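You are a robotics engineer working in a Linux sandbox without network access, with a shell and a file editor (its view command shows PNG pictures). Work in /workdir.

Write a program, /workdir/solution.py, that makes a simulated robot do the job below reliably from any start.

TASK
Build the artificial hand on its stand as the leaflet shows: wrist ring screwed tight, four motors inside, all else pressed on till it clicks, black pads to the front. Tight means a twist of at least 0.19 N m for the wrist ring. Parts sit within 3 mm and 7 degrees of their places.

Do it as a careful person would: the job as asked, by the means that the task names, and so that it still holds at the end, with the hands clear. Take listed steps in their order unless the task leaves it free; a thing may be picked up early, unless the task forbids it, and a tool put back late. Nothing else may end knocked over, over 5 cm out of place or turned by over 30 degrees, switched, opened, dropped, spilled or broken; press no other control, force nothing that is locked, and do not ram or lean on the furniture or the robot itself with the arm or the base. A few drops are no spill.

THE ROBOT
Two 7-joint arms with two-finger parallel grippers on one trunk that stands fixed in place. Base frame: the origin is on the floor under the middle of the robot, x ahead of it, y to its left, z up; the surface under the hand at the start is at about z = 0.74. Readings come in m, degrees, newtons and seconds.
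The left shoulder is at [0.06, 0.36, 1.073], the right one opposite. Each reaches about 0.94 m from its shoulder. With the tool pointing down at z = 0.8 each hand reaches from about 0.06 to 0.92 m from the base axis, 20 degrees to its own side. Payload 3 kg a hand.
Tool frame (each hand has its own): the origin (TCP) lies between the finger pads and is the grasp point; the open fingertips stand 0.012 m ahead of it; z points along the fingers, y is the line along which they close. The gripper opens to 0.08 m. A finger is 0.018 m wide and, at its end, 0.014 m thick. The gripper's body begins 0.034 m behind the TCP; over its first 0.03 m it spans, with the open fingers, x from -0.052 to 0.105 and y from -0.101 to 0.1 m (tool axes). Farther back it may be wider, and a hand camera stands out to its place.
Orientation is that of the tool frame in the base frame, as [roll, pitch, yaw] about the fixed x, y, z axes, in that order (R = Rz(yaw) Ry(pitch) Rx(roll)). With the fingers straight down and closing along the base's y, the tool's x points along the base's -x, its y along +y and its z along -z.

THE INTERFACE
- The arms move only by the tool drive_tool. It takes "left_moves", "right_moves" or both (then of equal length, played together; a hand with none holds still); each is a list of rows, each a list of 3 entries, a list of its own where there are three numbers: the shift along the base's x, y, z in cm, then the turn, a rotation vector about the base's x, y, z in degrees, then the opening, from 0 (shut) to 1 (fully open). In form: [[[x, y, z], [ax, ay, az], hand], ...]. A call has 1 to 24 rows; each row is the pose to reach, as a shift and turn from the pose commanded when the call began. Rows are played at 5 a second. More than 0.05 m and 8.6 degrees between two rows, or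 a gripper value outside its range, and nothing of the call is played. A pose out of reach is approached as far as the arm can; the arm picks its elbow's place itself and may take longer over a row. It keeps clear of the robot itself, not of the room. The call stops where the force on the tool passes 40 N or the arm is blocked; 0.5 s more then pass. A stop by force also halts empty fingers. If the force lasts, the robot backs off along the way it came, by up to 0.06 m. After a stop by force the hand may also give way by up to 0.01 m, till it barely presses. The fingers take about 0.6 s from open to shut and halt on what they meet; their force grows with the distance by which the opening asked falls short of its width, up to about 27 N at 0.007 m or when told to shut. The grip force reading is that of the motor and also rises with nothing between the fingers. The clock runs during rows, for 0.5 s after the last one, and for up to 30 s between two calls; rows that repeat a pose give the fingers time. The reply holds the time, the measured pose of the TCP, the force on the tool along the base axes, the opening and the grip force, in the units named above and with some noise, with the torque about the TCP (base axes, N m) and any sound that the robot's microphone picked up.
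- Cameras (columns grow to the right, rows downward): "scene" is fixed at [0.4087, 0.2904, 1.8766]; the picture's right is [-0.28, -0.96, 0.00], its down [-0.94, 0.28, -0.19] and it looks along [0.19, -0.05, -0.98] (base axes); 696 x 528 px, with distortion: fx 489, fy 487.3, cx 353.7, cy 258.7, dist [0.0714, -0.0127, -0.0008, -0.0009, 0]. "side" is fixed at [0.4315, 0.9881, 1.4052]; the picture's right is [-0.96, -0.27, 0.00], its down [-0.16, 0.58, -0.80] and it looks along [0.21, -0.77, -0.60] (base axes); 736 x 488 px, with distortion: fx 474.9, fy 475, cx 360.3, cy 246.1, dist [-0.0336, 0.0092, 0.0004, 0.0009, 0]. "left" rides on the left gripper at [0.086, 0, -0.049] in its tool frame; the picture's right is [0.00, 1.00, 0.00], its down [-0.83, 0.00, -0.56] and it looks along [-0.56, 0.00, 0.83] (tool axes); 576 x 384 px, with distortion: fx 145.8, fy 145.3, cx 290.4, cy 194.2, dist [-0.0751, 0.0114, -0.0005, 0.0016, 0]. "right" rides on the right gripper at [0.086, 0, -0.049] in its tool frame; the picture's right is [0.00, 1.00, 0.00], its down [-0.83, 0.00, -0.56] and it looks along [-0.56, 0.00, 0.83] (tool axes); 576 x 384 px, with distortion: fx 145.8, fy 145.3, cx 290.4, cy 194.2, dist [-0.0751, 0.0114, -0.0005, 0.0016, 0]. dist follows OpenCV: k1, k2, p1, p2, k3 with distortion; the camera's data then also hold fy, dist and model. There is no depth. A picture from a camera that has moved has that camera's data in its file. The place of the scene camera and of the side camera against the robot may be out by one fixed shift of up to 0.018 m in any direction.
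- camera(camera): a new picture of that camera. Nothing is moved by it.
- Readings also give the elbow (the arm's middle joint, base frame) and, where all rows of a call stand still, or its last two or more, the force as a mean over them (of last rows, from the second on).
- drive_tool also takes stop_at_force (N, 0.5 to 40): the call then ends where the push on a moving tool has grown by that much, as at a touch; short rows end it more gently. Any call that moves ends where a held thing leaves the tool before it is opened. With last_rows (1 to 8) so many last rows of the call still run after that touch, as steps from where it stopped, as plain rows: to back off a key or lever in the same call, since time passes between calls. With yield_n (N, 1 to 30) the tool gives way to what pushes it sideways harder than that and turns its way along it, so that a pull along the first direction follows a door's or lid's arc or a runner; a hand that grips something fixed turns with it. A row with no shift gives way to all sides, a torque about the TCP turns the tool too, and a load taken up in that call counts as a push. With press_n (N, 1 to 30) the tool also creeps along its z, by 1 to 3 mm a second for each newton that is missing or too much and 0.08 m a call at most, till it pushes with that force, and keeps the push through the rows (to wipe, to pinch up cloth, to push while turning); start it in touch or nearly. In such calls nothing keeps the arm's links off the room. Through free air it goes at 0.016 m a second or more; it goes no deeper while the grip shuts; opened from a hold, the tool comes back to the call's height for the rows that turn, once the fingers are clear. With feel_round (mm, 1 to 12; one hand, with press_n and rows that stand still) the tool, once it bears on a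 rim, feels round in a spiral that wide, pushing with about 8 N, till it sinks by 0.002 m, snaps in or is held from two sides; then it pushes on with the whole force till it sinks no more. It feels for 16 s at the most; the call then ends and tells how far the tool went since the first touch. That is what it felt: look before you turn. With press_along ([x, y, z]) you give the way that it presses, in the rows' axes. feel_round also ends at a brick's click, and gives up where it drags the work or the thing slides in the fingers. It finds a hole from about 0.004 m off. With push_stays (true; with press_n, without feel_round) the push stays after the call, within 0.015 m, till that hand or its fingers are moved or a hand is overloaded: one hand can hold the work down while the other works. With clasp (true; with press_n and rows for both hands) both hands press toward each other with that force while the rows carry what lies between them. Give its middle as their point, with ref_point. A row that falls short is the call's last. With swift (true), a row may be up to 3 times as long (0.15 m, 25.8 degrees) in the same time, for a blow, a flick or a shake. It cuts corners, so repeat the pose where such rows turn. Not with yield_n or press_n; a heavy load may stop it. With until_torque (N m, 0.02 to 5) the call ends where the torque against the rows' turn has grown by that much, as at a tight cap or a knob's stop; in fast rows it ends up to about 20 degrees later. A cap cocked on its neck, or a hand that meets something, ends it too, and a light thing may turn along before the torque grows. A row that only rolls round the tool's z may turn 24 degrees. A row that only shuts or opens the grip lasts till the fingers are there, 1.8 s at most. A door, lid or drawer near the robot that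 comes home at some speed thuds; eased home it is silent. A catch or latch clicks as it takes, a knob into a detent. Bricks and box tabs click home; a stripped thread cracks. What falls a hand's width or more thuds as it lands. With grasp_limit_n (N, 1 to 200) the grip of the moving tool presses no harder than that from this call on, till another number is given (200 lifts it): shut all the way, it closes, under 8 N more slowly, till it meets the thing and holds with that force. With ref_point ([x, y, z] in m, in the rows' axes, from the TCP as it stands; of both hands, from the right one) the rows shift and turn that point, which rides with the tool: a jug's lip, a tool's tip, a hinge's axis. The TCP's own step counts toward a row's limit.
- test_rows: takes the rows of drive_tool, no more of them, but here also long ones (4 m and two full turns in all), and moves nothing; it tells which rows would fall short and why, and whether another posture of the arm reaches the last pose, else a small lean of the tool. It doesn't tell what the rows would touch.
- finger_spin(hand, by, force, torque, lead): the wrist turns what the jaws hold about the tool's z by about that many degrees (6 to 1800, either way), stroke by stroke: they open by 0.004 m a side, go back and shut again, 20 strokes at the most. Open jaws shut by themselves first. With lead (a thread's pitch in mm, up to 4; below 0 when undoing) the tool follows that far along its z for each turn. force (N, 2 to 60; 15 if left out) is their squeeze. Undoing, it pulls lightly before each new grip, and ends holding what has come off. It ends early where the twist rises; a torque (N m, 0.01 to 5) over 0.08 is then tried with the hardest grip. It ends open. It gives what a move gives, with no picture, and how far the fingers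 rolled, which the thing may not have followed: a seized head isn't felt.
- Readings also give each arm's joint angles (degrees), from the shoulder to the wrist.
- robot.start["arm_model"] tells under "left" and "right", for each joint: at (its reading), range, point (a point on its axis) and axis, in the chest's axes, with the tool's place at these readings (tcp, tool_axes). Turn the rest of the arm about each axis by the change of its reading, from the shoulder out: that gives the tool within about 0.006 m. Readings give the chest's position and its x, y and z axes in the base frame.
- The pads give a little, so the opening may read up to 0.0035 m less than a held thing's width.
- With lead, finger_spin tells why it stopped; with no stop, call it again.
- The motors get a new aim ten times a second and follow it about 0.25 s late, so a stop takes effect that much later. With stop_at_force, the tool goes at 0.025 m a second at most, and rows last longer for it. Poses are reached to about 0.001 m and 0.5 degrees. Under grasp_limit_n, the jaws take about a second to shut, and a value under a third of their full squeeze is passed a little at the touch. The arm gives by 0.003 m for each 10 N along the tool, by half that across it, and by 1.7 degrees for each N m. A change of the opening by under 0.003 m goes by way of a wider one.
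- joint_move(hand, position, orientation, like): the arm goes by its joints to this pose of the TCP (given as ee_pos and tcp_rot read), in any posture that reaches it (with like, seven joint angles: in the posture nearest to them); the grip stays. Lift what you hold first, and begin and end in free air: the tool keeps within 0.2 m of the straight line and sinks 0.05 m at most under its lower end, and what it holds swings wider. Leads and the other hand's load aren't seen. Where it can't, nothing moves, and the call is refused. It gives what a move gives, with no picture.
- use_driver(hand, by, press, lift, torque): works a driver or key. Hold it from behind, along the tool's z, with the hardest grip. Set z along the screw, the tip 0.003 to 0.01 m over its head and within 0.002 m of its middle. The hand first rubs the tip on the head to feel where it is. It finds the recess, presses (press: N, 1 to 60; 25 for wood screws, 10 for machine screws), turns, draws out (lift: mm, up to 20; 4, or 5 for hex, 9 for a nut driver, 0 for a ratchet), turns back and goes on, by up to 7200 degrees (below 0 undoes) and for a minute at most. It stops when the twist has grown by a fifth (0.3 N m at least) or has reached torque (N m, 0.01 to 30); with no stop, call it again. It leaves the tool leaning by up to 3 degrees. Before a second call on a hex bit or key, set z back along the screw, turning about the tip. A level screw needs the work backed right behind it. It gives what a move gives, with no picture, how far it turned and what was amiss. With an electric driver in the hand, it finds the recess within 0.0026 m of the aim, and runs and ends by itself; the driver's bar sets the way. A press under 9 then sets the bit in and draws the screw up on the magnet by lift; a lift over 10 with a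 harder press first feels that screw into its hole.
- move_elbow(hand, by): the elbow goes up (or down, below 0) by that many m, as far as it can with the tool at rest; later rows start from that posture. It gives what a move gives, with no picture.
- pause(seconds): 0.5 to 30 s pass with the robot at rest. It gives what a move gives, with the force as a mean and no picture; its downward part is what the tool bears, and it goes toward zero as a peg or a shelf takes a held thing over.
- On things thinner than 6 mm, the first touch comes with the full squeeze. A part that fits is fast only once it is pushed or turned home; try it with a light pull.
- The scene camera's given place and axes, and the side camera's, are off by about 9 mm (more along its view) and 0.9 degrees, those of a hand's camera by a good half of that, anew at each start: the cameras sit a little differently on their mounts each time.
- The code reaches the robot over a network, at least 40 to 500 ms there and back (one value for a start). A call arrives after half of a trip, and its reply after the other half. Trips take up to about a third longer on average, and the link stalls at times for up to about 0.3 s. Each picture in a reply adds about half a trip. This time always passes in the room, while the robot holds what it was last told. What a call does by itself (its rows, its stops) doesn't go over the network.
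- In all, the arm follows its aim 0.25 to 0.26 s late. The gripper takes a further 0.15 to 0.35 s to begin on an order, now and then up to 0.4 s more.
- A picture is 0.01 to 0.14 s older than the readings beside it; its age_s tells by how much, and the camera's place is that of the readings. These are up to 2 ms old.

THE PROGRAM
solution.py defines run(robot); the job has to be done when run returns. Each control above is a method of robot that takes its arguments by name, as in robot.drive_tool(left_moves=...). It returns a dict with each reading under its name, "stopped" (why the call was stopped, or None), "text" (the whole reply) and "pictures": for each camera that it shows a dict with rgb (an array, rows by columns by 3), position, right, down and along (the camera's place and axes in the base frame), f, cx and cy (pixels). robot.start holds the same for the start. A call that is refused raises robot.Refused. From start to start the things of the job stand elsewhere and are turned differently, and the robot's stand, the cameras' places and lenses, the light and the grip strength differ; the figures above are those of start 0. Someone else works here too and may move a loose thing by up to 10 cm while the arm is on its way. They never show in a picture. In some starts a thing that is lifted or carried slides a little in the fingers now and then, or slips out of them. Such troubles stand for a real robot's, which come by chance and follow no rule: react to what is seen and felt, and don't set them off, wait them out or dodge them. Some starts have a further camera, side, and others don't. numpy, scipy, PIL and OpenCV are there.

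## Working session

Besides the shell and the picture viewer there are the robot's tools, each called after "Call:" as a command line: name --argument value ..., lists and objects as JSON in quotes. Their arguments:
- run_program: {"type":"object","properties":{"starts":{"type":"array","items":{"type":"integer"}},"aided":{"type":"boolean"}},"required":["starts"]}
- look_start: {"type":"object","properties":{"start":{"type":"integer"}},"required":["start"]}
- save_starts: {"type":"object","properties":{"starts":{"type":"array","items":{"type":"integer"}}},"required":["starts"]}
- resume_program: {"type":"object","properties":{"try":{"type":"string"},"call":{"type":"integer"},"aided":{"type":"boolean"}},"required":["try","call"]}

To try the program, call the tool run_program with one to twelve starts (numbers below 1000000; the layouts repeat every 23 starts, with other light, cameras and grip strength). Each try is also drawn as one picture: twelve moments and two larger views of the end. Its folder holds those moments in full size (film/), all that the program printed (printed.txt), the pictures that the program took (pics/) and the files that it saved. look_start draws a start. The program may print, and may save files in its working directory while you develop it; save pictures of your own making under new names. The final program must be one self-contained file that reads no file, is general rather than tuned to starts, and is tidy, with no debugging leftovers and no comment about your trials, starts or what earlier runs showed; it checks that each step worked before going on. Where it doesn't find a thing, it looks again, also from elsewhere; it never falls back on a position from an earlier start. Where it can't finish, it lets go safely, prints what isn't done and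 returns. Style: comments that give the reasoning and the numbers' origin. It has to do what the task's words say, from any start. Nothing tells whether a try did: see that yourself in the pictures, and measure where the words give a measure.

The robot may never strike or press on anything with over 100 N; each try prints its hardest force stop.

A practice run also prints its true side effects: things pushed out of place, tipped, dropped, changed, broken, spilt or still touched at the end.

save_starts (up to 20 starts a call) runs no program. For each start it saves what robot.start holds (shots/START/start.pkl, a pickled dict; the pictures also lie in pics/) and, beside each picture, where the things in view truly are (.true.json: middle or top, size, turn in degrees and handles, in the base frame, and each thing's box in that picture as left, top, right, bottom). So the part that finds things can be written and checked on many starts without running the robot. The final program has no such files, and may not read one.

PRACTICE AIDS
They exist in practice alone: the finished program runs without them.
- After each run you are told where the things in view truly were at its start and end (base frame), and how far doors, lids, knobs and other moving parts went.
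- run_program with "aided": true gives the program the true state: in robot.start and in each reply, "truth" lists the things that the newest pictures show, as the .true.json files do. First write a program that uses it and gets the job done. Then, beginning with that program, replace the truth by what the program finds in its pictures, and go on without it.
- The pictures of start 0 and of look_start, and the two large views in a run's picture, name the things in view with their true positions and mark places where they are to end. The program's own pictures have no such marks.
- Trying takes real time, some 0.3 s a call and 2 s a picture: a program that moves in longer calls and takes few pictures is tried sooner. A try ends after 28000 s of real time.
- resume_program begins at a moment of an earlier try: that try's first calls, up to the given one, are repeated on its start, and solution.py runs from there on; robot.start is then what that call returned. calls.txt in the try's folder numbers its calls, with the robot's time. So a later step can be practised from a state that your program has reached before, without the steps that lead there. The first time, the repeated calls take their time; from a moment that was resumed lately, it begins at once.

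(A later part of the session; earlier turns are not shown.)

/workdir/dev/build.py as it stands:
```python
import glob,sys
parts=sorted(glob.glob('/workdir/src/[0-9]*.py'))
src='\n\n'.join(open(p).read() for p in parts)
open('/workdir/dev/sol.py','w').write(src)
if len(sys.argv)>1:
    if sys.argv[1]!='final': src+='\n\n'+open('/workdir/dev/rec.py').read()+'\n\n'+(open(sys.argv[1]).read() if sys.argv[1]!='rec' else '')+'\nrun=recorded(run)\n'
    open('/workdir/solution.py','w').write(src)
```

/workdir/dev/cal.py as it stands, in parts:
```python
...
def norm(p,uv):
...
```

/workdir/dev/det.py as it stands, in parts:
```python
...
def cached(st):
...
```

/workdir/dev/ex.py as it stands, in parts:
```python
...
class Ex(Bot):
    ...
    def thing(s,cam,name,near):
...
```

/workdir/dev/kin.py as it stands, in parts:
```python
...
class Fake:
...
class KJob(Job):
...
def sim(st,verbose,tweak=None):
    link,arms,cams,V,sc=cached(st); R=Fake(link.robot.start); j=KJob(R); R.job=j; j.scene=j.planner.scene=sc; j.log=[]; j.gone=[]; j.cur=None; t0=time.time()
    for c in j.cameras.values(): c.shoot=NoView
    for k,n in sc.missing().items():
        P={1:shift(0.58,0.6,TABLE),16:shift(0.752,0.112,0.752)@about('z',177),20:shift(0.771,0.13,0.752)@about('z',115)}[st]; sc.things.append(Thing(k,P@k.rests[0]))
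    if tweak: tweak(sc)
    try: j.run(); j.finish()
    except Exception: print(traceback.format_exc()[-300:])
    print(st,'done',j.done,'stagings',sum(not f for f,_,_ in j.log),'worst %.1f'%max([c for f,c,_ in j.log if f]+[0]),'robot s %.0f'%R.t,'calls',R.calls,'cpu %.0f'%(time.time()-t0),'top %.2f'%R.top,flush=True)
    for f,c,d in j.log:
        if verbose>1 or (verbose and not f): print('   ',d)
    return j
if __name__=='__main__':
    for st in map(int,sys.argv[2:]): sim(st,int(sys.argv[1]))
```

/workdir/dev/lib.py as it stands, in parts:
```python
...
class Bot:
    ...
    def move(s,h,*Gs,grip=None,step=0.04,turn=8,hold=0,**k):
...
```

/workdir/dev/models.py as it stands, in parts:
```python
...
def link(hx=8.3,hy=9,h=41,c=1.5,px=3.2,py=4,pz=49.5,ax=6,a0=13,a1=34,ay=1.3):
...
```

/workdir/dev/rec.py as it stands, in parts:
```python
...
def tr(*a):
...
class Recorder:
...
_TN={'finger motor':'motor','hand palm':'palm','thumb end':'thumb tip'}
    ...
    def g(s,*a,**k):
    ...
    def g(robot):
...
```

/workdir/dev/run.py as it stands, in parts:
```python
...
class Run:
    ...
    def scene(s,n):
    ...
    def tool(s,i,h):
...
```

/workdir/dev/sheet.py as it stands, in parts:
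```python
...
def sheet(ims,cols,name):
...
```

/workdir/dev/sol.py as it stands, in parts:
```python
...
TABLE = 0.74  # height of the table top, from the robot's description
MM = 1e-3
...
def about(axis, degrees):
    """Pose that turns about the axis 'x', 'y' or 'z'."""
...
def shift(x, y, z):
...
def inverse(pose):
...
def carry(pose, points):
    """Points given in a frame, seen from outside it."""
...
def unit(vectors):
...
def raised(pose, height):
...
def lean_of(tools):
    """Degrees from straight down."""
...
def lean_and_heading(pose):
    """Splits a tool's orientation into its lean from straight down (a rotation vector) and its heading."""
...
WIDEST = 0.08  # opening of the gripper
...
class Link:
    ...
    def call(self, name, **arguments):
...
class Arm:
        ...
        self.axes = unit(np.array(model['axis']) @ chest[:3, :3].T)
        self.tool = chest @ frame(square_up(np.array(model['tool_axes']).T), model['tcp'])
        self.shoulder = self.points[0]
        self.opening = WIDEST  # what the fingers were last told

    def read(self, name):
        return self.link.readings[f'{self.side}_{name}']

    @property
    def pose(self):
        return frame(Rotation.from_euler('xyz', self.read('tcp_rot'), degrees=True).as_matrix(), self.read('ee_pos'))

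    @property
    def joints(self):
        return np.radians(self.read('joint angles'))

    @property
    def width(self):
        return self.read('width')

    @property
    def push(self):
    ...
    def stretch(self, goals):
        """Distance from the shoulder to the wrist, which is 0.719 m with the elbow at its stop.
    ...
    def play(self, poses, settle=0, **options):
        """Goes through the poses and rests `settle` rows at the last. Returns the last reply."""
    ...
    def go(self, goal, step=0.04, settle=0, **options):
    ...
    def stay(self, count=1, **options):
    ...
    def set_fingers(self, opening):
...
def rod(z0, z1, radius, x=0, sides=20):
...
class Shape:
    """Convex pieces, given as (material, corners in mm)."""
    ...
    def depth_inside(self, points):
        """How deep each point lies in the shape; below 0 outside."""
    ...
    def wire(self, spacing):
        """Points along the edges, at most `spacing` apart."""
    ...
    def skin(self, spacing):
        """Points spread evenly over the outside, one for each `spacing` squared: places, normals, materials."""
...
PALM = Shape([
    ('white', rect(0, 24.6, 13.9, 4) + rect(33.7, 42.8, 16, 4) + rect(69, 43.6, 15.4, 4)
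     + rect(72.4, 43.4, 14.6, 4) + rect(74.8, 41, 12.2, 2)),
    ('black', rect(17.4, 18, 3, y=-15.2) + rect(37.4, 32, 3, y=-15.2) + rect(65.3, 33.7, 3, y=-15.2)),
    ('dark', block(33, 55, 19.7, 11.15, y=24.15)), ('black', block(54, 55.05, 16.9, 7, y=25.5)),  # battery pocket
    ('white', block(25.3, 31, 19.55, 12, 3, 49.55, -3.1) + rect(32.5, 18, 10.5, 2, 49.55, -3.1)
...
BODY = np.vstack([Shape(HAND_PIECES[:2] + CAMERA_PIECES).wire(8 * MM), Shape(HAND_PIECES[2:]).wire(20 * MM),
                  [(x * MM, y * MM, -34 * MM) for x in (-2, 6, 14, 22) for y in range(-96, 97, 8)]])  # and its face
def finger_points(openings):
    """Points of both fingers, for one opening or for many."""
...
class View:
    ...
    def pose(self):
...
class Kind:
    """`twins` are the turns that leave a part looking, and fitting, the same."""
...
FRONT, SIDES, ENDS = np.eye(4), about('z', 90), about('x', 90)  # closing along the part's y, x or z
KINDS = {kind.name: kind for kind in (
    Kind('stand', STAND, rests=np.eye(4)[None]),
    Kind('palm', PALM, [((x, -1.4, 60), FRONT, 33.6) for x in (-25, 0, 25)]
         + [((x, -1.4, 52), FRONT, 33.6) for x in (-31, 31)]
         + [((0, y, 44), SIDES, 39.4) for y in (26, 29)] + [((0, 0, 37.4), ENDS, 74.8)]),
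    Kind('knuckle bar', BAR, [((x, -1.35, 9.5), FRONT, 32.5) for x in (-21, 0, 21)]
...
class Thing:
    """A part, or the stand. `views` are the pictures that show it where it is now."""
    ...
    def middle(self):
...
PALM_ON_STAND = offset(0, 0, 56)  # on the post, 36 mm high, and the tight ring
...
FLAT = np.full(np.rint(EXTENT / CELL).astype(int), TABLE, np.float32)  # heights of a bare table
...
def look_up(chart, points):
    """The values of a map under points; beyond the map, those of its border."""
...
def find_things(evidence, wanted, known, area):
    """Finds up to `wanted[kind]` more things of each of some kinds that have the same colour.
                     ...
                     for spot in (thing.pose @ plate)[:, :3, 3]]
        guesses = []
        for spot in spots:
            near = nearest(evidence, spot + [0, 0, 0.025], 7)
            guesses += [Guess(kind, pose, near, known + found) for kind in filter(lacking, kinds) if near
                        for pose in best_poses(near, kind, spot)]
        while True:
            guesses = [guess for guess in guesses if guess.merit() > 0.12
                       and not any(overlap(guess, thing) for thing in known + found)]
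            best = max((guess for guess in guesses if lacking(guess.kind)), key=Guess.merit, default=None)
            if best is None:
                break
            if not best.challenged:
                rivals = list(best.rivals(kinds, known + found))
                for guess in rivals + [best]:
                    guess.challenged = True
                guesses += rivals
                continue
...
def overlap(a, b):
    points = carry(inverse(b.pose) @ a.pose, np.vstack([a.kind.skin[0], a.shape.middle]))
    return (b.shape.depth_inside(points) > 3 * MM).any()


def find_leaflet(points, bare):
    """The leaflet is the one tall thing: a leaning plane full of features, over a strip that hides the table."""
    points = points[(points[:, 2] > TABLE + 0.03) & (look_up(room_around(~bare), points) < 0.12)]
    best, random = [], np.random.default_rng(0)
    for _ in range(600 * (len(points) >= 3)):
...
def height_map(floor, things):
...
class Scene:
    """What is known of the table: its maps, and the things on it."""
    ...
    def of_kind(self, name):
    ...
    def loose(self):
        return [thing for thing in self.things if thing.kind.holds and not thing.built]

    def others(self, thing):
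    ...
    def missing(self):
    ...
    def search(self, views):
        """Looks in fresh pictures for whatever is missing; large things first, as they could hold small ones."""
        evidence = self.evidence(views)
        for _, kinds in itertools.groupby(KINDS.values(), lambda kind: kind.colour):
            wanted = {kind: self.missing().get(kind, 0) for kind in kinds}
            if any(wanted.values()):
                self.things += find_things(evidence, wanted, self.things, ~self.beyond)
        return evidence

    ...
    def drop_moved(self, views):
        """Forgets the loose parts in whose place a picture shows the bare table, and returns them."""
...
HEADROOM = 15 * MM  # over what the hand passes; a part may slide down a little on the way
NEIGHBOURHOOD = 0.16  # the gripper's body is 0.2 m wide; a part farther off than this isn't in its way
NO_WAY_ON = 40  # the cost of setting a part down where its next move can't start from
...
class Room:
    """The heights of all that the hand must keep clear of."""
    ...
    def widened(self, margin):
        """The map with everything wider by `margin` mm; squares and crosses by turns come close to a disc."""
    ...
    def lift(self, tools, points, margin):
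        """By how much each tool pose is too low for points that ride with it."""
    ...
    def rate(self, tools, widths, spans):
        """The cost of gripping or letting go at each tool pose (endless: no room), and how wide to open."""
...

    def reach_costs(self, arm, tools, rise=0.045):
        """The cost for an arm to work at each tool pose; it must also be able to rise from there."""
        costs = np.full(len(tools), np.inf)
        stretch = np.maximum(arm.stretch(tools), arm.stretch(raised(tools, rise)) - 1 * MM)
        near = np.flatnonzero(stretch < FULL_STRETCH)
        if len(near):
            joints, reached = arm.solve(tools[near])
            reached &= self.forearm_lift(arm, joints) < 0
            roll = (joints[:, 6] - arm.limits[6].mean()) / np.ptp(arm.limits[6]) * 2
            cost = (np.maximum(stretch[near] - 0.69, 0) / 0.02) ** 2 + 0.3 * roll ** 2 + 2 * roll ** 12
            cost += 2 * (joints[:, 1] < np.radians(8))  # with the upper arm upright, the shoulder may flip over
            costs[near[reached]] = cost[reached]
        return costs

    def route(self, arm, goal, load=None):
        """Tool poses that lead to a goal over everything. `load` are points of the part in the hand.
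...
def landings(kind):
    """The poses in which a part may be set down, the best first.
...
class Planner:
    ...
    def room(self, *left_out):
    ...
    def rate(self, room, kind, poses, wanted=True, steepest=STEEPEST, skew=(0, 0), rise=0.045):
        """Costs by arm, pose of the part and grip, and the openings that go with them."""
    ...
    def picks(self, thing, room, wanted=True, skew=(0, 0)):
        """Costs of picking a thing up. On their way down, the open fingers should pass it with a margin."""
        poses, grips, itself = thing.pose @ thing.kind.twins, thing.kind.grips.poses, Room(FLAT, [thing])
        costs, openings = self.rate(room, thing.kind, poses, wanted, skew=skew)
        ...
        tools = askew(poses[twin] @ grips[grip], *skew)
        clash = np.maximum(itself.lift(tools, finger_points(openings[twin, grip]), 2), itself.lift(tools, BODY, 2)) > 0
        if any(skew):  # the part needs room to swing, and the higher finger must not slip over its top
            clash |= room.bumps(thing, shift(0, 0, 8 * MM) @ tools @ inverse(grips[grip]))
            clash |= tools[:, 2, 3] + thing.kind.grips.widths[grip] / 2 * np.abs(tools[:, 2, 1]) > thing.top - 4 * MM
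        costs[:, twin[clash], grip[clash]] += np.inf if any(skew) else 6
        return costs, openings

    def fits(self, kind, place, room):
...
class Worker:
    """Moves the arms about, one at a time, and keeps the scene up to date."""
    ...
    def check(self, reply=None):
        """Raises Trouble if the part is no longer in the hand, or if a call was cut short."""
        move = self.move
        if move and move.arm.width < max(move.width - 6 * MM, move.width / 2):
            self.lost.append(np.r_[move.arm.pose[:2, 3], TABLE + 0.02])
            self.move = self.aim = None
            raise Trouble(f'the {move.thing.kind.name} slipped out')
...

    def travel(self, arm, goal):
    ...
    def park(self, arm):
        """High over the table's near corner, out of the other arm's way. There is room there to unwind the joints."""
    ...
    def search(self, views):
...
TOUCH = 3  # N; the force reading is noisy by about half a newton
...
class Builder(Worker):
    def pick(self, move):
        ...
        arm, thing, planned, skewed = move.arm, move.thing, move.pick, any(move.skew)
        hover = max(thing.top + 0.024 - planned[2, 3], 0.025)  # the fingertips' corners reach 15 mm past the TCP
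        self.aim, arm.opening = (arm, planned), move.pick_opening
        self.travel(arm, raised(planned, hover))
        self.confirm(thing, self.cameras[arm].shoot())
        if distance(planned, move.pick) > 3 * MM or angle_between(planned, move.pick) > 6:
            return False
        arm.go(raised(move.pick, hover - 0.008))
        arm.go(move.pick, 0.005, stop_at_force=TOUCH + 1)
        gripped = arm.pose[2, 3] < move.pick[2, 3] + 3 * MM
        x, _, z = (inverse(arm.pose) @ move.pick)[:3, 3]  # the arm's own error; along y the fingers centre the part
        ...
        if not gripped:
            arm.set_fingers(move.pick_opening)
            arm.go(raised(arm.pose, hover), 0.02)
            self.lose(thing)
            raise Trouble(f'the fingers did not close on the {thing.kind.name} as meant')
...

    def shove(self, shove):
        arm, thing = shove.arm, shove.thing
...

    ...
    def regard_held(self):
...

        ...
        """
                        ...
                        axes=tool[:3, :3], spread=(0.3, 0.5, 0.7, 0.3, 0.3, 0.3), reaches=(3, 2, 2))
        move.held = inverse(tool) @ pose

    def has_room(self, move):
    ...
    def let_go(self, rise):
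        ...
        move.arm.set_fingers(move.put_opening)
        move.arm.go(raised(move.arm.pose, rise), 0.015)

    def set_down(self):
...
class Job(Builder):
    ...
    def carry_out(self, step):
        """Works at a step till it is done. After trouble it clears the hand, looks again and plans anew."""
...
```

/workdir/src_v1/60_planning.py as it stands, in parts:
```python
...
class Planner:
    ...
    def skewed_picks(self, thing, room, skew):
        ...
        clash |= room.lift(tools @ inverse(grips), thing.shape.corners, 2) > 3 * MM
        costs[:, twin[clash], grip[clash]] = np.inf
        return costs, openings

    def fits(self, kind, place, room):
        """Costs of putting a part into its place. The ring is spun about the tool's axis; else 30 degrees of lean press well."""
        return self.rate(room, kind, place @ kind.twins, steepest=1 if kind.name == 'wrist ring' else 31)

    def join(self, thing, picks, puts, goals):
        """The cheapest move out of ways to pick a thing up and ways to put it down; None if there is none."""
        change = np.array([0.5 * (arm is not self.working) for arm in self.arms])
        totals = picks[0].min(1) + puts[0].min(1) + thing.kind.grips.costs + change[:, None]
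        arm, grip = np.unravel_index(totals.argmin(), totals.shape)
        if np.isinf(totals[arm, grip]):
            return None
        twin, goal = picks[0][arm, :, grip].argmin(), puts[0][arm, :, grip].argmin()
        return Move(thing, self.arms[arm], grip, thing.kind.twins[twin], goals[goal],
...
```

View /workdir/v/a.png

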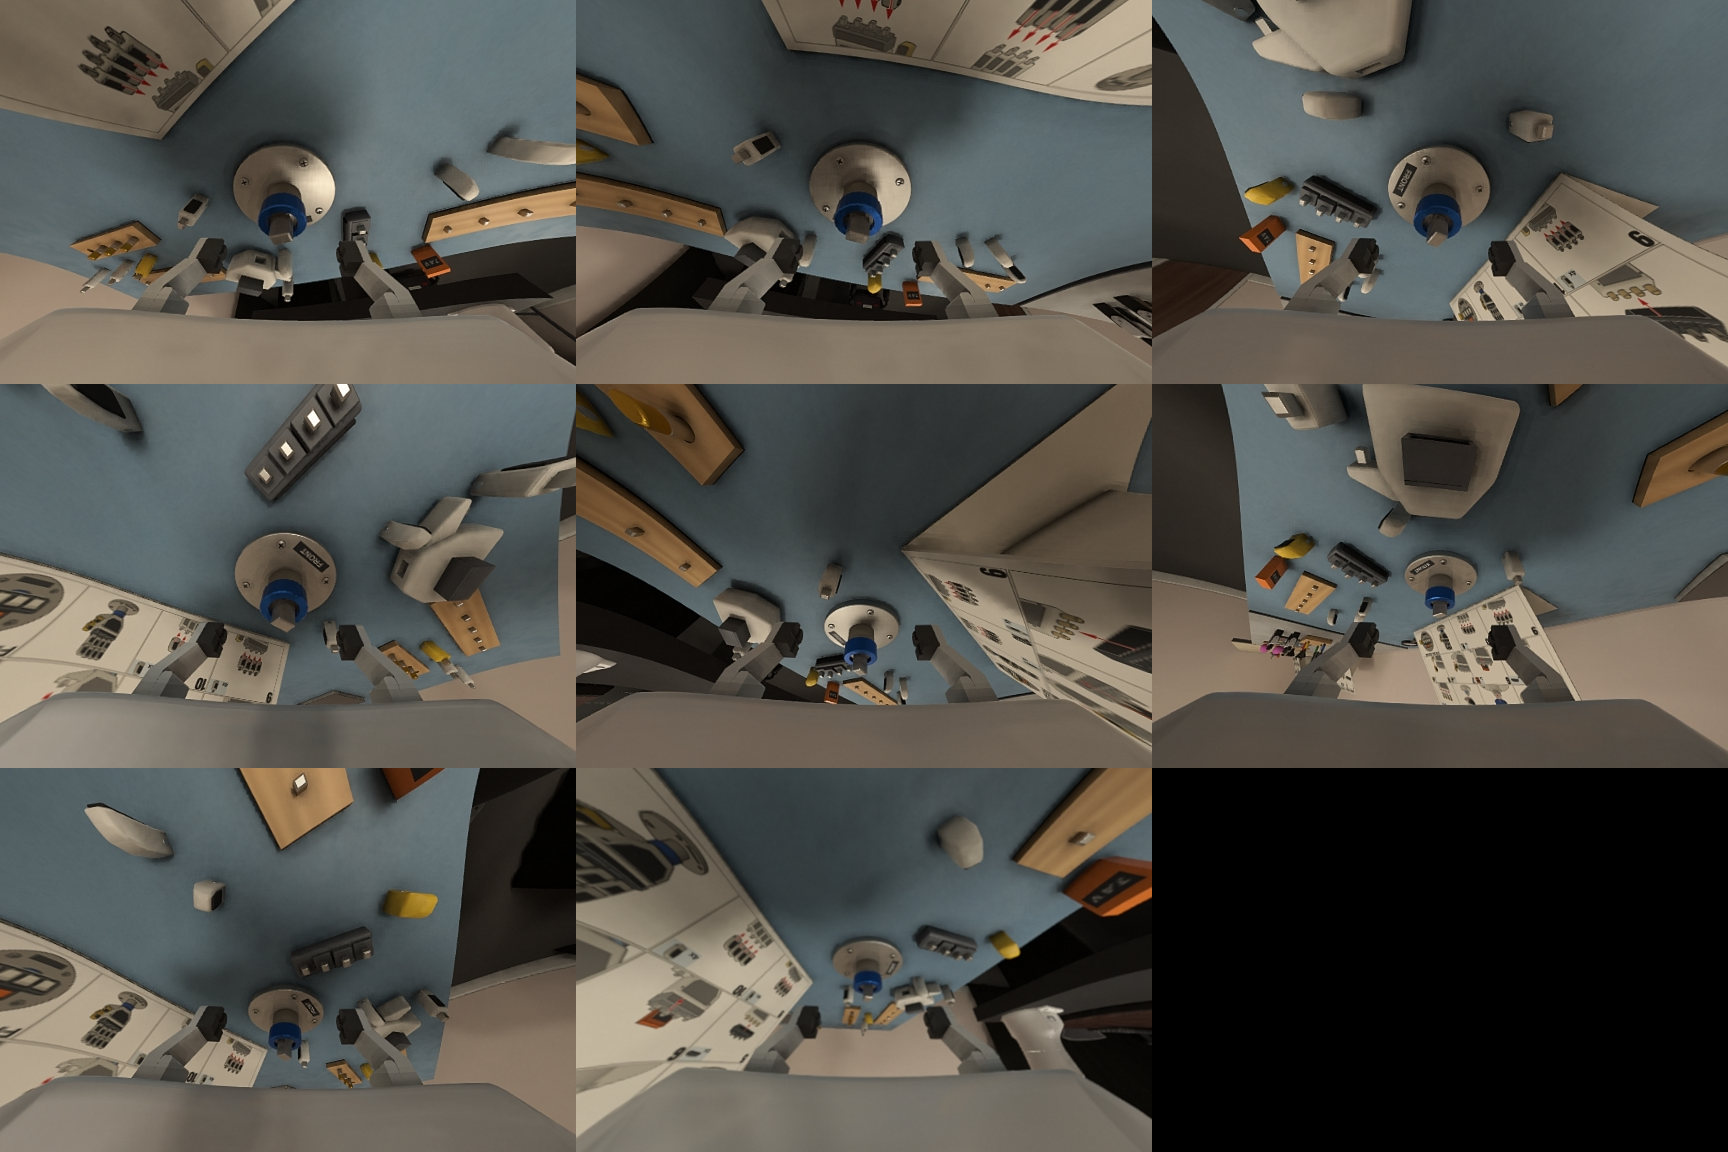

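```bash
cd /workdir; cat > dev/ed.py <<'E'
def sub(f,a,b):
    f='/workdir/src/'+[x for x in __import__('os').listdir('/workdir/src') if x.startswith(str(f))][0]
    s=open(f).read(); assert s.count(a)==1,(f,a,s.count(a)); open(f,'w').write(s.replace(a,b))
E
cd dev; python - <<'E'
from ed import sub
sub(50,"""                       and not any(overlap(guess, thing) for thing in known + found)]
""","""                       and not any(overlap(guess, thing) and not displaces(guess, thing) for thing in known + found)]
""")
sub(50,"""    return (b.shape.depth_inside(points) > 3 * MM).any()
""","""    return (b.shape.depth_inside(points) > 3 * MM).any()


def displaces(a, b):
    \"\"\"Whether a is a large part that has fallen where b stood, and must have pushed it away.\"\"\"
    return b.loose and a.kind.name in ('palm', 'knuckle bar') and a.shape.radius > 1.4 * b.shape.radius and overlap(a, b)
""")
sub(45,"""    @property
    def upright(self):""","""    @property
    def loose(self):
        return bool(self.kind.holds) and not self.built

    @property
    def upright(self):""")
sub(55,"if thing.kind.holds and not thing.built]","if thing.loose]")
sub(55,"""                self.things += find_things(evidence, wanted, self.things, ~self.beyond)
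""","""                found = find_things(evidence, wanted, self.things, ~self.beyond)
                kept = [thing for thing in self.things if not any(displaces(other, thing) for other in found)]
                displaced, self.things = len(kept) < len(self.things), kept + found
                if displaced:
                    return self.search(views)
""")
sub(45,"""    Kind('palm', PALM, [((x, -1.4, 60), FRONT, 33.6) for x in (-25, 0, 25)]
""","""    Kind('palm', PALM, [((0, 8.55, 45), FRONT, 53.5)] + [((x, -1.4, 60), FRONT, 33.6) for x in (-25, 0, 25)]
""")
# slide in
sub(60,"""    def reach_costs(self, arm, tools, rise=0.045):""","""    def admits(self, tools, openings):
        \"\"\"Whether the open hand can come straight down to each tool pose.\"\"\"
        return np.maximum(self.lift(tools, finger_points(openings), 2), self.lift(tools, BODY, 2)) < 0

    def reach_costs(self, arm, tools, rise=0.045):""")
sub(60,"""NEIGHBOURHOOD = 0.16""","""BACK = shift(0, 0, -0.045)  # along the tool's axis, far enough to get the fingers out from under a part's overhang
NEIGHBOURHOOD = 0.16""")
sub(60,"""        \"\"\"Costs of picking a thing up. On their way down, the open fingers should pass it with a margin.\"\"\"
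""","""        \"\"\"Costs of picking a thing up. Where the fingers can't come down past it, they must slide in from behind.\"\"\"
""")
sub(60,"""        clash = np.maximum(itself.lift(tools, finger_points(openings[twin, grip]), 2), itself.lift(tools, BODY, 2)) > 0
        if any(skew):  # the part needs room to swing, and the higher finger must not slip over its top
""","""        clash = ~itself.admits(tools, openings[twin, grip])
        if not any(skew):
            costs[:, twin[clash], grip[clash]] += 3
            clash[clash] = ~self.way_behind(thing, room, tools[clash], openings[twin, grip][clash])
        else:  # the part needs room to swing, and the higher finger must not slip over its top
""")
sub(60,"""        costs[:, twin[clash], grip[clash]] += np.inf if any(skew) else 6
        return costs, openings
""","""        costs[:, twin[clash], grip[clash]] = np.inf
        return costs, openings

    def way_behind(self, thing, room, tools, openings):
        \"\"\"Whether the hand can come down behind each tool pose and slide in from there.\"\"\"
        free = [room.admits(tools @ shift(*share * BACK[:3, 3]), openings) for share in (0.33, 0.67, 1)]
        return np.all(free, 0) & Room(FLAT, [thing]).admits(tools @ BACK, openings)

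    def entry(self, thing, tool, opening):
        \"\"\"The tool pose, in the frame of a gripping one, that the open hand comes straight down to, and rises from.\"\"\"
        tools, openings = tool[None], np.array([opening])
        if Room(FLAT, [thing]).admits(tools, openings) or not self.way_behind(thing, self.room(thing), tools, openings):
            return np.eye(4)
        return BACK
""")
sub(70,"""        hover = max(thing.top + 0.024 - planned[2, 3], 0.025)  # the fingertips' corners reach 15 mm past the TCP
        self.aim, arm.opening = (arm, planned), move.pick_opening
        self.travel(arm, raised(planned, hover))
""","""        entry = self.planner.entry(thing, planned, move.pick_opening)
        hover = max(thing.top + 0.024 - (planned @ entry)[2, 3], 0.025)  # the fingertips' corners reach 15 mm past the TCP
        self.aim, arm.opening = (arm, planned), move.pick_opening
        self.travel(arm, raised(planned @ entry, hover))
""")
sub(70,"""        arm.go(raised(move.pick, hover - 0.008))
        arm.go(move.pick, 0.005, stop_at_force=TOUCH + 1)
""","""        arm.go(raised(move.pick @ entry, hover - 0.008))
        if not arm.go(move.pick @ entry, 0.005, stop_at_force=TOUCH + 1)['stopped'] and entry is BACK:
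            arm.go(move.pick, 0.005, stop_at_force=TOUCH + 1)
""")
sub(70,"""            arm.set_fingers(move.pick_opening)
            arm.go(raised(arm.pose, hover), 0.02)
""","""            arm.set_fingers(move.pick_opening)
            self.withdraw(arm, entry, hover)
""")
sub(70,"""    def shove(self, shove):""","""    def withdraw(self, arm, entry, rise):
        if entry is BACK:
            arm.go(arm.pose @ BACK, 0.015)
        arm.go(raised(arm.pose, rise), 0.015)

    def shove(self, shove):""")
sub(70,"""        move.arm.go(raised(move.arm.pose, rise), 0.015)
""","""        self.withdraw(move.arm, self.planner.entry(move.thing, move.put, move.put_opening), rise)
""")
sub(70,"""            self.lost.append(np.r_[move.arm.pose[:2, 3], TABLE + 0.02])
""","""            # The slip is felt most of a second late, in which the hand goes on by up to 0.12 m.
            way = (move.arm.pose - move.thing.pose)[:2, 3]
            self.lost.append(np.r_[move.arm.pose[:2, 3] - unit(way) * min(np.linalg.norm(way), 0.12), TABLE + 0.02])
""")
sub(70,"""        move.held = inverse(tool) @ pose
""","""        move.thing.pose, move.held = pose, inverse(tool) @ pose
""")
E
python build.py; cat > t.py <<'E'
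from run import *
k=KINDS['palm']
for P,t,c in landings(k): print((-P[2,:3]).round(2),t,np.isfinite(c).sum())
R=Run('027_start38'); sc=R.scene(106); sc.things=[t for t in sc.things if t.kind.name!='palm']
V=[R.V[i] for i in sorted(R.V) if 106<i<115]; print([t.kind.name for t in sc.drop_moved(V)]); old=list(sc.things); sc.search(V); print([(t.kind.name,t.middle.round(3),t.pose[2,:3].round(2)) for t in sc.things if t not in old],sc.missing())
R=Run('027_start26'); sc=R.scene(142); pl=Planner(sc,list(R.arms.values())); t=sc.of_kind('palm')[0]
c,o=pl.picks(t,pl.room(t)); g=k.grips
for w in np.unique(g.widths): m=g.widths==w; print(w,m.sum(),np.isfinite(c[:,0,m]).sum(1),(c[:,0,m]+g.costs[m]).min())
E
OMP_NUM_THREADS=1 python t.py
```

```text
[-0. -0. -1.] 0.0 685
[-0.   -0.21 -0.98] 0.4 704
[-0.    0.21 -0.98] 0.4 656
[ 0.21 -0.   -0.98] 0.4 678
[-0.21 -0.   -0.98] 0.4 678
[-0.   -0.41 -0.91] 0.8 709
[-0.    0.41 -0.91] 0.8 611
[ 0.41 -0.   -0.91] 0.8 658
[-0.41 -0.   -0.91] 0.8 659
[-0. -1. -0.] 1.0 272
[-0.    0.84 -0.54] 1.0 20
[-0.88 -0.   -0.48] 1.0 269
[ 0.85 -0.    0.53] 1.4 161
[-0.  1. -0.] 2.0 127
[-0. -0.  1.] 2.0 134
[-0.    0.65  0.76] 3.0 6
[]
[('palm', array([0.621, 0.208, 0.767]), array([-0.,  1., -0.])), ('finger link', array([0.556, 0.179, 0.765]), array([ 0., -0.,  1.]))] {}
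0.033600000000000005 644 [0 0] inf
0.0394 374 [0 0] inf
0.0535 78 [0 0] inf
0.0748 203 [20  0] 2.0683242931728687
```

```bash
cd /workdir/dev; cat > t.py <<'E'
from run import *
k=KINDS['palm']
R=Run('027_start26'); sc=R.scene(142); pl=Planner(sc,list(R.arms.values())); t=sc.of_kind('palm')[0]; g=k.grips; arm=R.arms['left']
print(t.pose.round(3)); room=pl.room(t)
T=t.pose@g.poses; m=np.flatnonzero((np.abs(g.widths-0.0394)<1e-4)&(lean_of(T)<61)); T=T[m]
sp,o=room.rate(T,g.widths[m],g.spans[m]); rc=room.reach_costs(arm,T)
for i in range(0,len(m),5): print((g.poses[m[i]][:3,3]*1e3).round(),'%.0f/%.0f'%(lean_and_heading(T[i])[1],lean_of(T[i])),g.spans[m[i]].round(3),sp[i],rc[i].round(1),arm.stretch(T[i]).round(3),room.lift(T[i:i+1],BODY,1).round(3),room.lift(T[i:i+1],finger_points(0.045),1).round(3))
h=room.widened(0); im=np.clip((h-TABLE)*3000,0,255).astype(np.uint8); im=np.stack([im,np.clip((height_map(FLAT,[t])-TABLE)*5000,0,255).astype(np.uint8),im],-1); sheet([im[300:900,700:1400][::-1,::-1]],1,'a.png')
E
OMP_NUM_THREADS=1 python t.py
```

```text
[[ 0.476 -0.     0.879  0.832]
 [-0.879 -0.     0.476  0.24 ]
 [ 0.    -1.    -0.     0.775]
 [ 0.     0.     0.     1.   ]]
```

View /workdir/v/a.png

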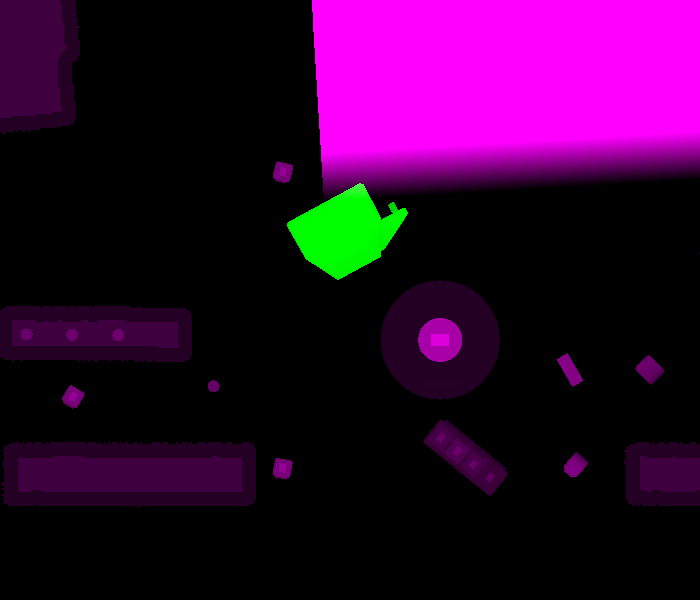

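```bash
cd /workdir/dev; cat > drops.py <<'E'
"drops.py verbose from to [kind]: planner completeness for parts dropped at random"
from kin import *
import io,contextlib
_C={}
def scene_of(st):
    if st not in _C: link,arms,cams,V,sc=cached(st); _C[st]=(link.robot.start,sc); [setattr(t,'views',[]) for t in sc.things]
    start,s0=_C[st]; sc=Scene(); sc.floor,sc.top,sc.beyond=s0.floor,s0.top,s0.beyond; sc.things=[Thing(t.kind,t.pose.copy()) for t in s0.things]; return start,sc
def setup(seed,only=None):
    rng=np.random.default_rng(seed); st=int(rng.choice([0,2,3,4,5,6,7,9,12,13,17,19,22])); start,sc=scene_of(st)
    R=Fake(start); j=KJob(R); R.job=j; j.scene=j.planner.scene=sc; j.log=[]; j.gone=[]; j.cur=None
    for c in j.cameras.values(): c.shoot=NoView
    stand=sc.of_kind('stand')[0]; j.origin=stand.pose@PALM_ON_STAND
    name=only or rng.choice([n for n in KINDS if n!='stand']); ks=[i for i,s in enumerate(j.steps) if s.kind.name==name]; k=int(rng.choice(ks))
    for s in j.steps[:k]:
        t=[t for t in sc.loose if t.kind is s.kind][0]; t.pose=j.origin@s.place; t.built=True
    j.done=k; t=[t for t in sc.loose if t.kind.name==name][0]
    for o in list(sc.loose):  # those in the way were moved before
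        if o is not t and np.linalg.norm((o.middle-stand.middle)[:2])<0.13: sc.things.remove(o)
        o.cleared=True
    low=Room(sc.floor,[Thing(Kind('plate',Shape([('any',rod(0,12,59.5,sides=40))]),rests=np.eye(4)[None]),stand.pose)])
    while True:
        r=rng.integers(len(t.kind.rests)); a=rng.uniform(0,2*np.pi); d=rng.uniform(0.03,0.2)
        P=shift(*(stand.pose[:3,3]+d*np.array([np.cos(a),np.sin(a),0])))@about('z',rng.uniform(0,360))@t.kind.rests[r]
        base=look_up(low.widened(0),P[:3,3]+P[:3,:3]@t.shape.middle); P=raised(P,base-TABLE); t.pose=P
        if low.lift(P[None],t.kind.skin[0],0)[0]<1e-3 and not any(overlap(t,o) or (o.shape.depth_inside(carry(inverse(o.pose)@P,t.kind.skin[0]))>0).any() for o in sc.others(t)): break
    return j,R,t,ks[ks.index(k):],f'{seed} L{st} {name} k{k} rest{r} d{d:.3f} at {t.middle[:2].round(3)} rel {(carry(inverse(stand.pose),t.middle[None])[0][:2]*1e3).round()}'
def trial(seed,verbose,only=None):
    j,R,t,ks,tag=setup(seed,only); t0=time.time(); ok=True; out=io.StringIO()
    with contextlib.redirect_stdout(out):
        try:
            for a in j.arms: j.park(a)
            for k in ks:
                j.carry_out(j.steps[k]); j.done+=1
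                if t.built: break
        except Trouble as e: ok=False
    mine=[d for f,c,d in j.log if t.kind.name in d]
    print('ok  ' if ok else 'FAIL',tag,'moves',len(j.log)-(j.done-ks[0]),'shoves',sum('SHOVE' in d for d in mine),'skews',sum('SKEW' in d for d in mine),'cpu %.0f'%(time.time()-t0),set(out.getvalue().splitlines()) or '',flush=True)
    if verbose:
        for f,c,d in j.log: print('    ',d)
    return j
if __name__=='__main__':
    for seed in range(int(sys.argv[2]),int(sys.argv[3])): trial(seed,int(sys.argv[1]),*sys.argv[4:])
E
export OMP_NUM_THREADS=1; (timeout 560 python drops.py 0 0 100 > k1.log 2>&1 &) ; timeout 560 python drops.py 0 100 200 > k2.log 2>&1; cat k1.log k2.log | cut -c1-200 | awk '/^ok/{n++} !/^ok/ || !/shoves 0/ {print} END{print n}'
```

```text
FAIL 0 L19 thumb tip k9 rest4 d0.122 at [0.84  0.068] rel [93. 80.] moves 0 shoves 0 skews 0 cpu 12 {'thumb tip: no way to grip it was found'}
ok   5 L12 finger link k10 rest4 d0.079 at [0.681 0.152] rel [  7. -78.] moves 3 shoves 1 skews 0 cpu 5 
FAIL 11 L2 knuckle bar k6 rest1 d0.042 at [0.798 0.142] rel [18. 38.] moves 0 shoves 0 skews 0 cpu 16 {'knuckle bar: no way to grip it was found'}
FAIL 16 L9 thumb tip k9 rest4 d0.089 at [0.834 0.209] rel [-50.  74.] moves 0 shoves 0 skews 0 cpu 13 {'thumb tip: no way to grip it was found'}
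ok   21 L4 finger link k11 rest2 d0.175 at [0.804 0.279] rel [-170.   44.] moves 4 shoves 2 skews 0 cpu 7 
FAIL 22 L17 battery k7 rest3 d0.141 at [0.93  0.235] rel [-74. 120.] moves 0 shoves 0 skews 0 cpu 10 {'battery: no way to grip it was found'}
FAIL 23 L0 motor k3 rest1 d0.049 at [0.794 0.146] rel [-36.  34.] moves 0 shoves 0 skews 0 cpu 29 {'motor: no way to grip it was found'}
FAIL 28 L12 finger link k10 rest4 d0.192 at [0.896 0.025] rel [135. 136.] moves 0 shoves 0 skews 0 cpu 13 {'finger link: no way to grip it was found'}
ok   29 L22 palm k1 rest4 d0.075 at [0.686 0.151] rel [  9. -75.] moves 3 shoves 1 skews 1 cpu 17 
ok   32 L19 knuckle bar k6 rest3 d0.085 at [0.699 0.219] rel [-59. -61.] moves 3 shoves 1 skews 0 cpu 6 
FAIL 35 L2 battery k7 rest2 d0.107 at [0.867 0.161] rel [ -0. 107.] moves 0 shoves 0 skews 0 cpu 15 {'battery: no way to grip it was found'}
FAIL 36 L5 knuckle bar k6 rest1 d0.099 at [0.838 0.099] rel [61. 77.] moves 0 shoves 0 skews 0 cpu 15 {'knuckle bar: no way to grip it was found'}
ok   41 L12 fingertip k17 rest3 d0.171 at [0.88  0.281] rel [-121.  120.] moves 2 shoves 1 skews 0 cpu 3 
FAIL 42 L2 motor k4 rest1 d0.149 at [0.854 0.045] rel [116.  93.] moves 0 shoves 0 skews 0 cpu 27 {'motor: no way to grip it was found'}
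FAIL 43 L7 thumb tip k9 rest2 d0.173 at [0.931 0.182] rel [-21. 171.] moves 0 shoves 0 skews 0 cpu 11 {'thumb tip: no way to grip it was found'}
FAIL 52 L22 thumb tip k9 rest2 d0.098 at [0.856 0.141] rel [20. 96.] moves 0 shoves 0 skews 0 cpu 14 {'thumb tip: no way to grip it was found'}
FAIL 56 L5 motor k3 rest0 d0.153 at [0.912 0.142] rel [ 19. 152.] moves 0 shoves 0 skews 0 cpu 35 {'motor: no way to grip it was found'}
FAIL 57 L0 motor k5 rest1 d0.088 at [0.808 0.036] rel [74. 47.] moves 0 shoves 0 skews 0 cpu 29 {'motor: no way to grip it was found'}
FAIL 59 L17 thumb tip k9 rest3 d0.094 at [0.88  0.223] rel [-63.  70.] moves 0 shoves 0 skews 0 cpu 11 {'thumb tip: no way to grip it was found'}
FAIL 62 L6 thumb tip k9 rest3 d0.117 at [0.915 0.057] rel [ 53. 105.] moves 0 shoves 0 skews 0 cpu 12 {'thumb tip: no way to grip it was found'}
FAIL 64 L7 fingertip k17 rest2 d0.084 at [0.837 0.194] rel [-34.  77.] moves 0 shoves 0 skews 0 cpu 12 {'fingertip: no way to grip it was found'}
FAIL 66 L22 fingertip k15 rest3 d0.136 at [0.882 0.221] rel [-60. 122.] moves 1 shoves 0 skews 0 cpu 13 {'fingertip: no way to grip it was found'}
FAIL 69 L0 thumb tip k9 rest3 d0.155 at [ 0.863 -0.006] rel [117. 102.] moves 0 shoves 0 skews 0 cpu 18 {'thumb tip: no way to grip it was found'}
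FAIL 81 L0 battery k7 rest0 d0.134 at [0.874 0.04 ] rel [ 71. 114.] moves 0 shoves 0 skews 0 cpu 19 {'battery: no way to grip it was found'}
ok   101 L5 fingertip k16 rest1 d0.131 at [0.788 0.033] rel [127.  28.] moves 3 shoves 1 skews 0 cpu 4 
ok   102 L6 knuckle bar k6 rest2 d0.182 at [0.633 0.151] rel [ -41. -177.] moves 1 shoves 1 skews 0 cpu 2 
FAIL 105 L4 thumb tip k9 rest4 d0.116 at [0.855 0.176] rel [-67.  95.] moves 0 shoves 0 skews 0 cpu 13 {'thumb tip: no way to grip it was found'}
FAIL 108 L0 finger link k13 rest3 d0.090 at [0.826 0.171] rel [-60.  66.] moves 0 shoves 0 skews 0 cpu 14 {'finger link: no way to grip it was found'}
FAIL 109 L9 thumb link k8 rest1 d0.086 at [0.76  0.073] rel [86. -0.] moves 2 shoves 2 skews 0 cpu 21 {'thumb link: no way to grip it was found'}
FAIL 116 L4 knuckle bar k6 rest1 d0.190 at [0.941 0.054] rel [ 55. 182.] moves 0 shoves 0 skews 0 cpu 10 {'knuckle bar: no way to grip it was found'}
FAIL 119 L6 fingertip k16 rest3 d0.054 at [0.833 0.061] rel [49. 23.] moves 1 shoves 0 skews 0 cpu 11 {'fingertip: no way to grip it was found'}
FAIL 121 L4 thumb tip k9 rest1 d0.129 at [ 0.818 -0.005] rel [115.  58.] moves 0 shoves 0 skews 0 cpu 18 {'thumb tip: no way to grip it was found'}
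FAIL 123 L0 motor k4 rest1 d0.077 at [0.829 0.075] rel [36. 68.] moves 0 shoves 0 skews 0 cpu 29 {'motor: no way to grip it was found'}
FAIL 125 L6 finger link k10 rest1 d0.178 at [ 0.85  -0.064] rel [174.  40.] moves 2 shoves 1 skews 0 cpu 17 {'finger link: no way to grip it was found'}
FAIL 131 L7 thumb tip k9 rest3 d0.182 at [0.941 0.144] rel [ 17. 181.] moves 0 shoves 0 skews 0 cpu 10 {'thumb tip: no way to grip it was found'}
FAIL 135 L7 thumb link k8 rest4 d0.198 at [0.921 0.045] rel [116. 160.] moves 0 shoves 0 skews 0 cpu 11 {'thumb link: no way to grip it was found'}
FAIL 136 L22 knuckle bar k6 rest2 d0.093 at [0.83  0.223] rel [-62.  70.] moves 1 shoves 1 skews 0 cpu 15 {'knuckle bar: no way to grip it was found'}
FAIL 139 L6 battery k7 rest3 d0.161 at [0.947 0.194] rel [-84. 137.] moves 0 shoves 0 skews 0 cpu 12 {'battery: no way to grip it was found'}
FAIL 140 L12 motor k4 rest1 d0.047 at [0.806 0.154] rel [ 6. 47.] moves 0 shoves 0 skews 0 cpu 31 {'motor: no way to grip it was found'}
FAIL 144 L5 finger link k11 rest0 d0.170 at [0.919 0.099] rel [ 62. 159.] moves 0 shoves 0 skews 0 cpu 12 {'finger link: no way to grip it was found'}
FAIL 145 L7 thumb tip k9 rest3 d0.078 at [0.826 0.119] rel [42. 66.] moves 0 shoves 0 skews 0 cpu 12 {'thumb tip: no way to grip it was found'}
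FAIL 152 L12 knuckle bar k6 rest1 d0.122 at [0.875 0.197] rel [-37. 116.] moves 0 shoves 0 skews 0 cpu 10 {'knuckle bar: no way to grip it was found'}
FAIL 154 L4 thumb tip k9 rest3 d0.119 at [0.865 0.167] rel [-57. 105.] moves 0 shoves 0 skews 0 cpu 15 {'thumb tip: no way to grip it was found'}
ok   167 L13 knuckle bar k6 rest2 d0.150 at [0.708 0.251] rel [-141.  -52.] moves 1 shoves 1 skews 0 cpu 2 
FAIL 170 L17 finger link k12 rest4 d0.194 at [0.933 0.01 ] rel [150. 123.] moves 1 shoves 0 skews 0 cpu 12 {'finger link: no way to grip it was found'}
ok   172 L5 knuckle bar k6 rest3 d0.102 at [0.691 0.234] rel [-74. -69.] moves 3 shoves 1 skews 0 cpu 7 
FAIL 174 L5 fingertip k14 rest4 d0.100 at [0.849 0.113] rel [47. 88.] moves 1 shoves 0 skews 0 cpu 17 {'fingertip: no way to grip it was found'}
127
```

```bash
cd /workdir/dev; cat k1.log k2.log | grep FAIL | awk '{print $2}' | tr '\n' ' ' > fails.txt; cat > t.py <<'E'
from drops import *
sol.Room.forearm_lift=lambda s,arm,j:np.full(len(j),-1.)
S=[int(x) for x in open('fails.txt').read().split()]
for seed in S[int(sys.argv[1])::2]: trial(seed,0)
E
export OMP_NUM_THREADS=1; (timeout 560 python t.py 0 > k3.log 2>&1 &) ; timeout 560 python t.py 1 > k4.log 2>&1; sleep 20; cat k3.log k4.log | cut -c1-120 | sort -k1,1 -k2n
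```

```text
FAIL 0 L19 thumb tip k9 rest4 d0.122 at [0.84  0.068] rel [93. 80.] moves 0 shoves 0 skews 0 cpu 13 {'thumb tip: no way 
FAIL 11 L2 knuckle bar k6 rest1 d0.042 at [0.798 0.142] rel [18. 38.] moves 0 shoves 0 skews 0 cpu 14 {'knuckle bar: no 
FAIL 16 L9 thumb tip k9 rest4 d0.089 at [0.834 0.209] rel [-50.  74.] moves 0 shoves 0 skews 0 cpu 13 {'thumb tip: no wa
FAIL 22 L17 battery k7 rest3 d0.141 at [0.93  0.235] rel [-74. 120.] moves 0 shoves 0 skews 0 cpu 12 {'battery: no way t
FAIL 23 L0 motor k3 rest1 d0.049 at [0.794 0.146] rel [-36.  34.] moves 0 shoves 0 skews 0 cpu 31 {'motor: no way to gri
FAIL 28 L12 finger link k10 rest4 d0.192 at [0.896 0.025] rel [135. 136.] moves 0 shoves 0 skews 0 cpu 13 {'finger link:
FAIL 35 L2 battery k7 rest2 d0.107 at [0.867 0.161] rel [ -0. 107.] moves 0 shoves 0 skews 0 cpu 16 {'battery: no way to
FAIL 36 L5 knuckle bar k6 rest1 d0.099 at [0.838 0.099] rel [61. 77.] moves 0 shoves 0 skews 0 cpu 15 {'knuckle bar: no 
FAIL 42 L2 motor k4 rest1 d0.149 at [0.854 0.045] rel [116.  93.] moves 0 shoves 0 skews 0 cpu 29 {'motor: no way to gri
FAIL 43 L7 thumb tip k9 rest2 d0.173 at [0.931 0.182] rel [-21. 171.] moves 0 shoves 0 skews 0 cpu 11 {'thumb tip: no wa
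FAIL 52 L22 thumb tip k9 rest2 d0.098 at [0.856 0.141] rel [20. 96.] moves 0 shoves 0 skews 0 cpu 14 {'thumb tip: no way
FAIL 57 L0 motor k5 rest1 d0.088 at [0.808 0.036] rel [74. 47.] moves 0 shoves 0 skews 0 cpu 32 {'motor: no way to grip 
FAIL 59 L17 thumb tip k9 rest3 d0.094 at [0.88  0.223] rel [-63.  70.] moves 0 shoves 0 skews 0 cpu 13 {'thumb tip: no w
FAIL 62 L6 thumb tip k9 rest3 d0.117 at [0.915 0.057] rel [ 53. 105.] moves 0 shoves 0 skews 0 cpu 13 {'thumb tip: no wa
FAIL 64 L7 fingertip k17 rest2 d0.084 at [0.837 0.194] rel [-34.  77.] moves 0 shoves 0 skews 0 cpu 14 {'fingertip: no w
FAIL 66 L22 fingertip k15 rest3 d0.136 at [0.882 0.221] rel [-60. 122.] moves 2 shoves 1 skews 0 cpu 15 {'fingertip: no 
FAIL 69 L0 thumb tip k9 rest3 d0.155 at [ 0.863 -0.006] rel [117. 102.] moves 0 shoves 0 skews 0 cpu 18 {'thumb tip: no 
FAIL 105 L4 thumb tip k9 rest4 d0.116 at [0.855 0.176] rel [-67.  95.] moves 0 shoves 0 skews 0 cpu 17 {'thumb tip: no w
FAIL 108 L0 finger link k13 rest3 d0.090 at [0.826 0.171] rel [-60.  66.] moves 1 shoves 1 skews 0 cpu 15 {'finger link:
FAIL 109 L9 thumb link k8 rest1 d0.086 at [0.76  0.073] rel [86. -0.] moves 2 shoves 2 skews 0 cpu 22 {'thumb link: no w
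FAIL 116 L4 knuckle bar k6 rest1 d0.190 at [0.941 0.054] rel [ 55. 182.] moves 0 shoves 0 skews 0 cpu 11 {'knuckle bar: 
FAIL 119 L6 fingertip k16 rest3 d0.054 at [0.833 0.061] rel [49. 23.] moves 1 shoves 0 skews 0 cpu 13 {'fingertip: no wa
FAIL 121 L4 thumb tip k9 rest1 d0.129 at [ 0.818 -0.005] rel [115.  58.] moves 0 shoves 0 skews 0 cpu 17 {'thumb tip: no
FAIL 123 L0 motor k4 rest1 d0.077 at [0.829 0.075] rel [36. 68.] moves 0 shoves 0 skews 0 cpu 29 {'motor: no way to grip
FAIL 125 L6 finger link k10 rest1 d0.178 at [ 0.85  -0.064] rel [174.  40.] moves 2 shoves 1 skews 0 cpu 17 {'finger lin
FAIL 131 L7 thumb tip k9 rest3 d0.182 at [0.941 0.144] rel [ 17. 181.] moves 0 shoves 0 skews 0 cpu 12 {'thumb tip: no w
FAIL 135 L7 thumb link k8 rest4 d0.198 at [0.921 0.045] rel [116. 160.] moves 0 shoves 0 skews 0 cpu 13 {'thumb link: no
FAIL 139 L6 battery k7 rest3 d0.161 at [0.947 0.194] rel [-84. 137.] moves 0 shoves 0 skews 0 cpu 12 {'battery: no way t
FAIL 140 L12 motor k4 rest1 d0.047 at [0.806 0.154] rel [ 6. 47.] moves 0 shoves 0 skews 0 cpu 29 {'motor: no way to gri
FAIL 144 L5 finger link k11 rest0 d0.170 at [0.919 0.099] rel [ 62. 159.] moves 0 shoves 0 skews 0 cpu 12 {'finger link:
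FAIL 145 L7 thumb tip k9 rest3 d0.078 at [0.826 0.119] rel [42. 66.] moves 0 shoves 0 skews 0 cpu 13 {'thumb tip: no way
FAIL 152 L12 knuckle bar k6 rest1 d0.122 at [0.875 0.197] rel [-37. 116.] moves 0 shoves 0 skews 0 cpu 10 {'knuckle bar:
FAIL 154 L4 thumb tip k9 rest3 d0.119 at [0.865 0.167] rel [-57. 105.] moves 1 shoves 1 skews 0 cpu 16 {'thumb tip: no w
FAIL 170 L17 finger link k12 rest4 d0.194 at [0.933 0.01 ] rel [150. 123.] moves 1 shoves 0 skews 0 cpu 10 {'finger link
FAIL 174 L5 fingertip k14 rest4 d0.100 at [0.849 0.113] rel [47. 88.] moves 1 shoves 0 skews 0 cpu 17 {'fingertip: no wa
ok   56 L5 motor k3 rest0 d0.153 at [0.912 0.142] rel [ 19. 152.] moves 0 shoves 0 skews 0 cpu 2 
ok   81 L0 battery k7 rest0 d0.134 at [0.874 0.04 ] rel [ 71. 114.] moves 1 shoves 0 skews 1 cpu 4 
ok   136 L22 knuckle bar k6 rest2 d0.093 at [0.83  0.223] rel [-62.  70.] moves 2 shoves 1 skews 1 cpu 5 
```

```bash
cd /workdir/dev; cat > dropper.py <<'E'
# dev only: lets go of parts in mid-carry, to exercise the recovery
_D={'rng':None,'row':None,'seen':{}}
_P={'palm':0.85,'knuckle bar':0.6,'wrist ring':0.4,'battery':0.5,'thumb link':0.5,'thumb tip':0.5,'motor':0.25,'finger link':0.25,'fingertip':0.25}
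_follow=Worker.follow
def _dropping(s,arm,goal,settle):
    if _D['rng'] is None: _D['rng']=np.random.default_rng(int(s.link.robot.start['pictures']['left']['rgb'].sum()))
    m=s.move; rng=_D['rng']
    if m and id(m.thing) not in _D['seen'] and (m.thing.kind.name,s.done) not in _D['seen']:
        _D['seen'][m.thing.kind.name,s.done]=1
        if rng.random()<_P[m.thing.kind.name]:
            poses=s.planner.room().route(arm,goal,carry(m.held,m.thing.shape.wire(5*MM)))
            i=int(rng.integers(0,len(poses)+1)); poses=np.concatenate([poses]+[poses[-1:]]*6)[:i+6]
            if len(poses)>22: arm.play(poses[:-22]); poses=poses[-22:]; i=16
            rows=arm.rows(poses)
            for r in rows[max(i-1,0):i+3]: r[2]=min((m.width+0.014)/WIDEST,1)
            s.link.call('drive_tool',**{arm.side+'_moves':rows}); arm.stay()
            tr('DROP',m.thing.kind.name,'at',poses[i][:3,3].round(3),[(t['centre'],t['yaw'],t['tilt']) for t in sorted(_S['truth'],key=lambda t:np.linalg.norm(t['centre']-poses[i][:3,3])) if _TN.get(t['name'],t['name'])==m.thing.kind.name and t['centre'][2]<0.8][:1])
            return s.check()
    _follow(s,arm,goal,settle)
Worker.follow=_dropping
E
python build.py dropper.py
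```

```text
(no output)
```

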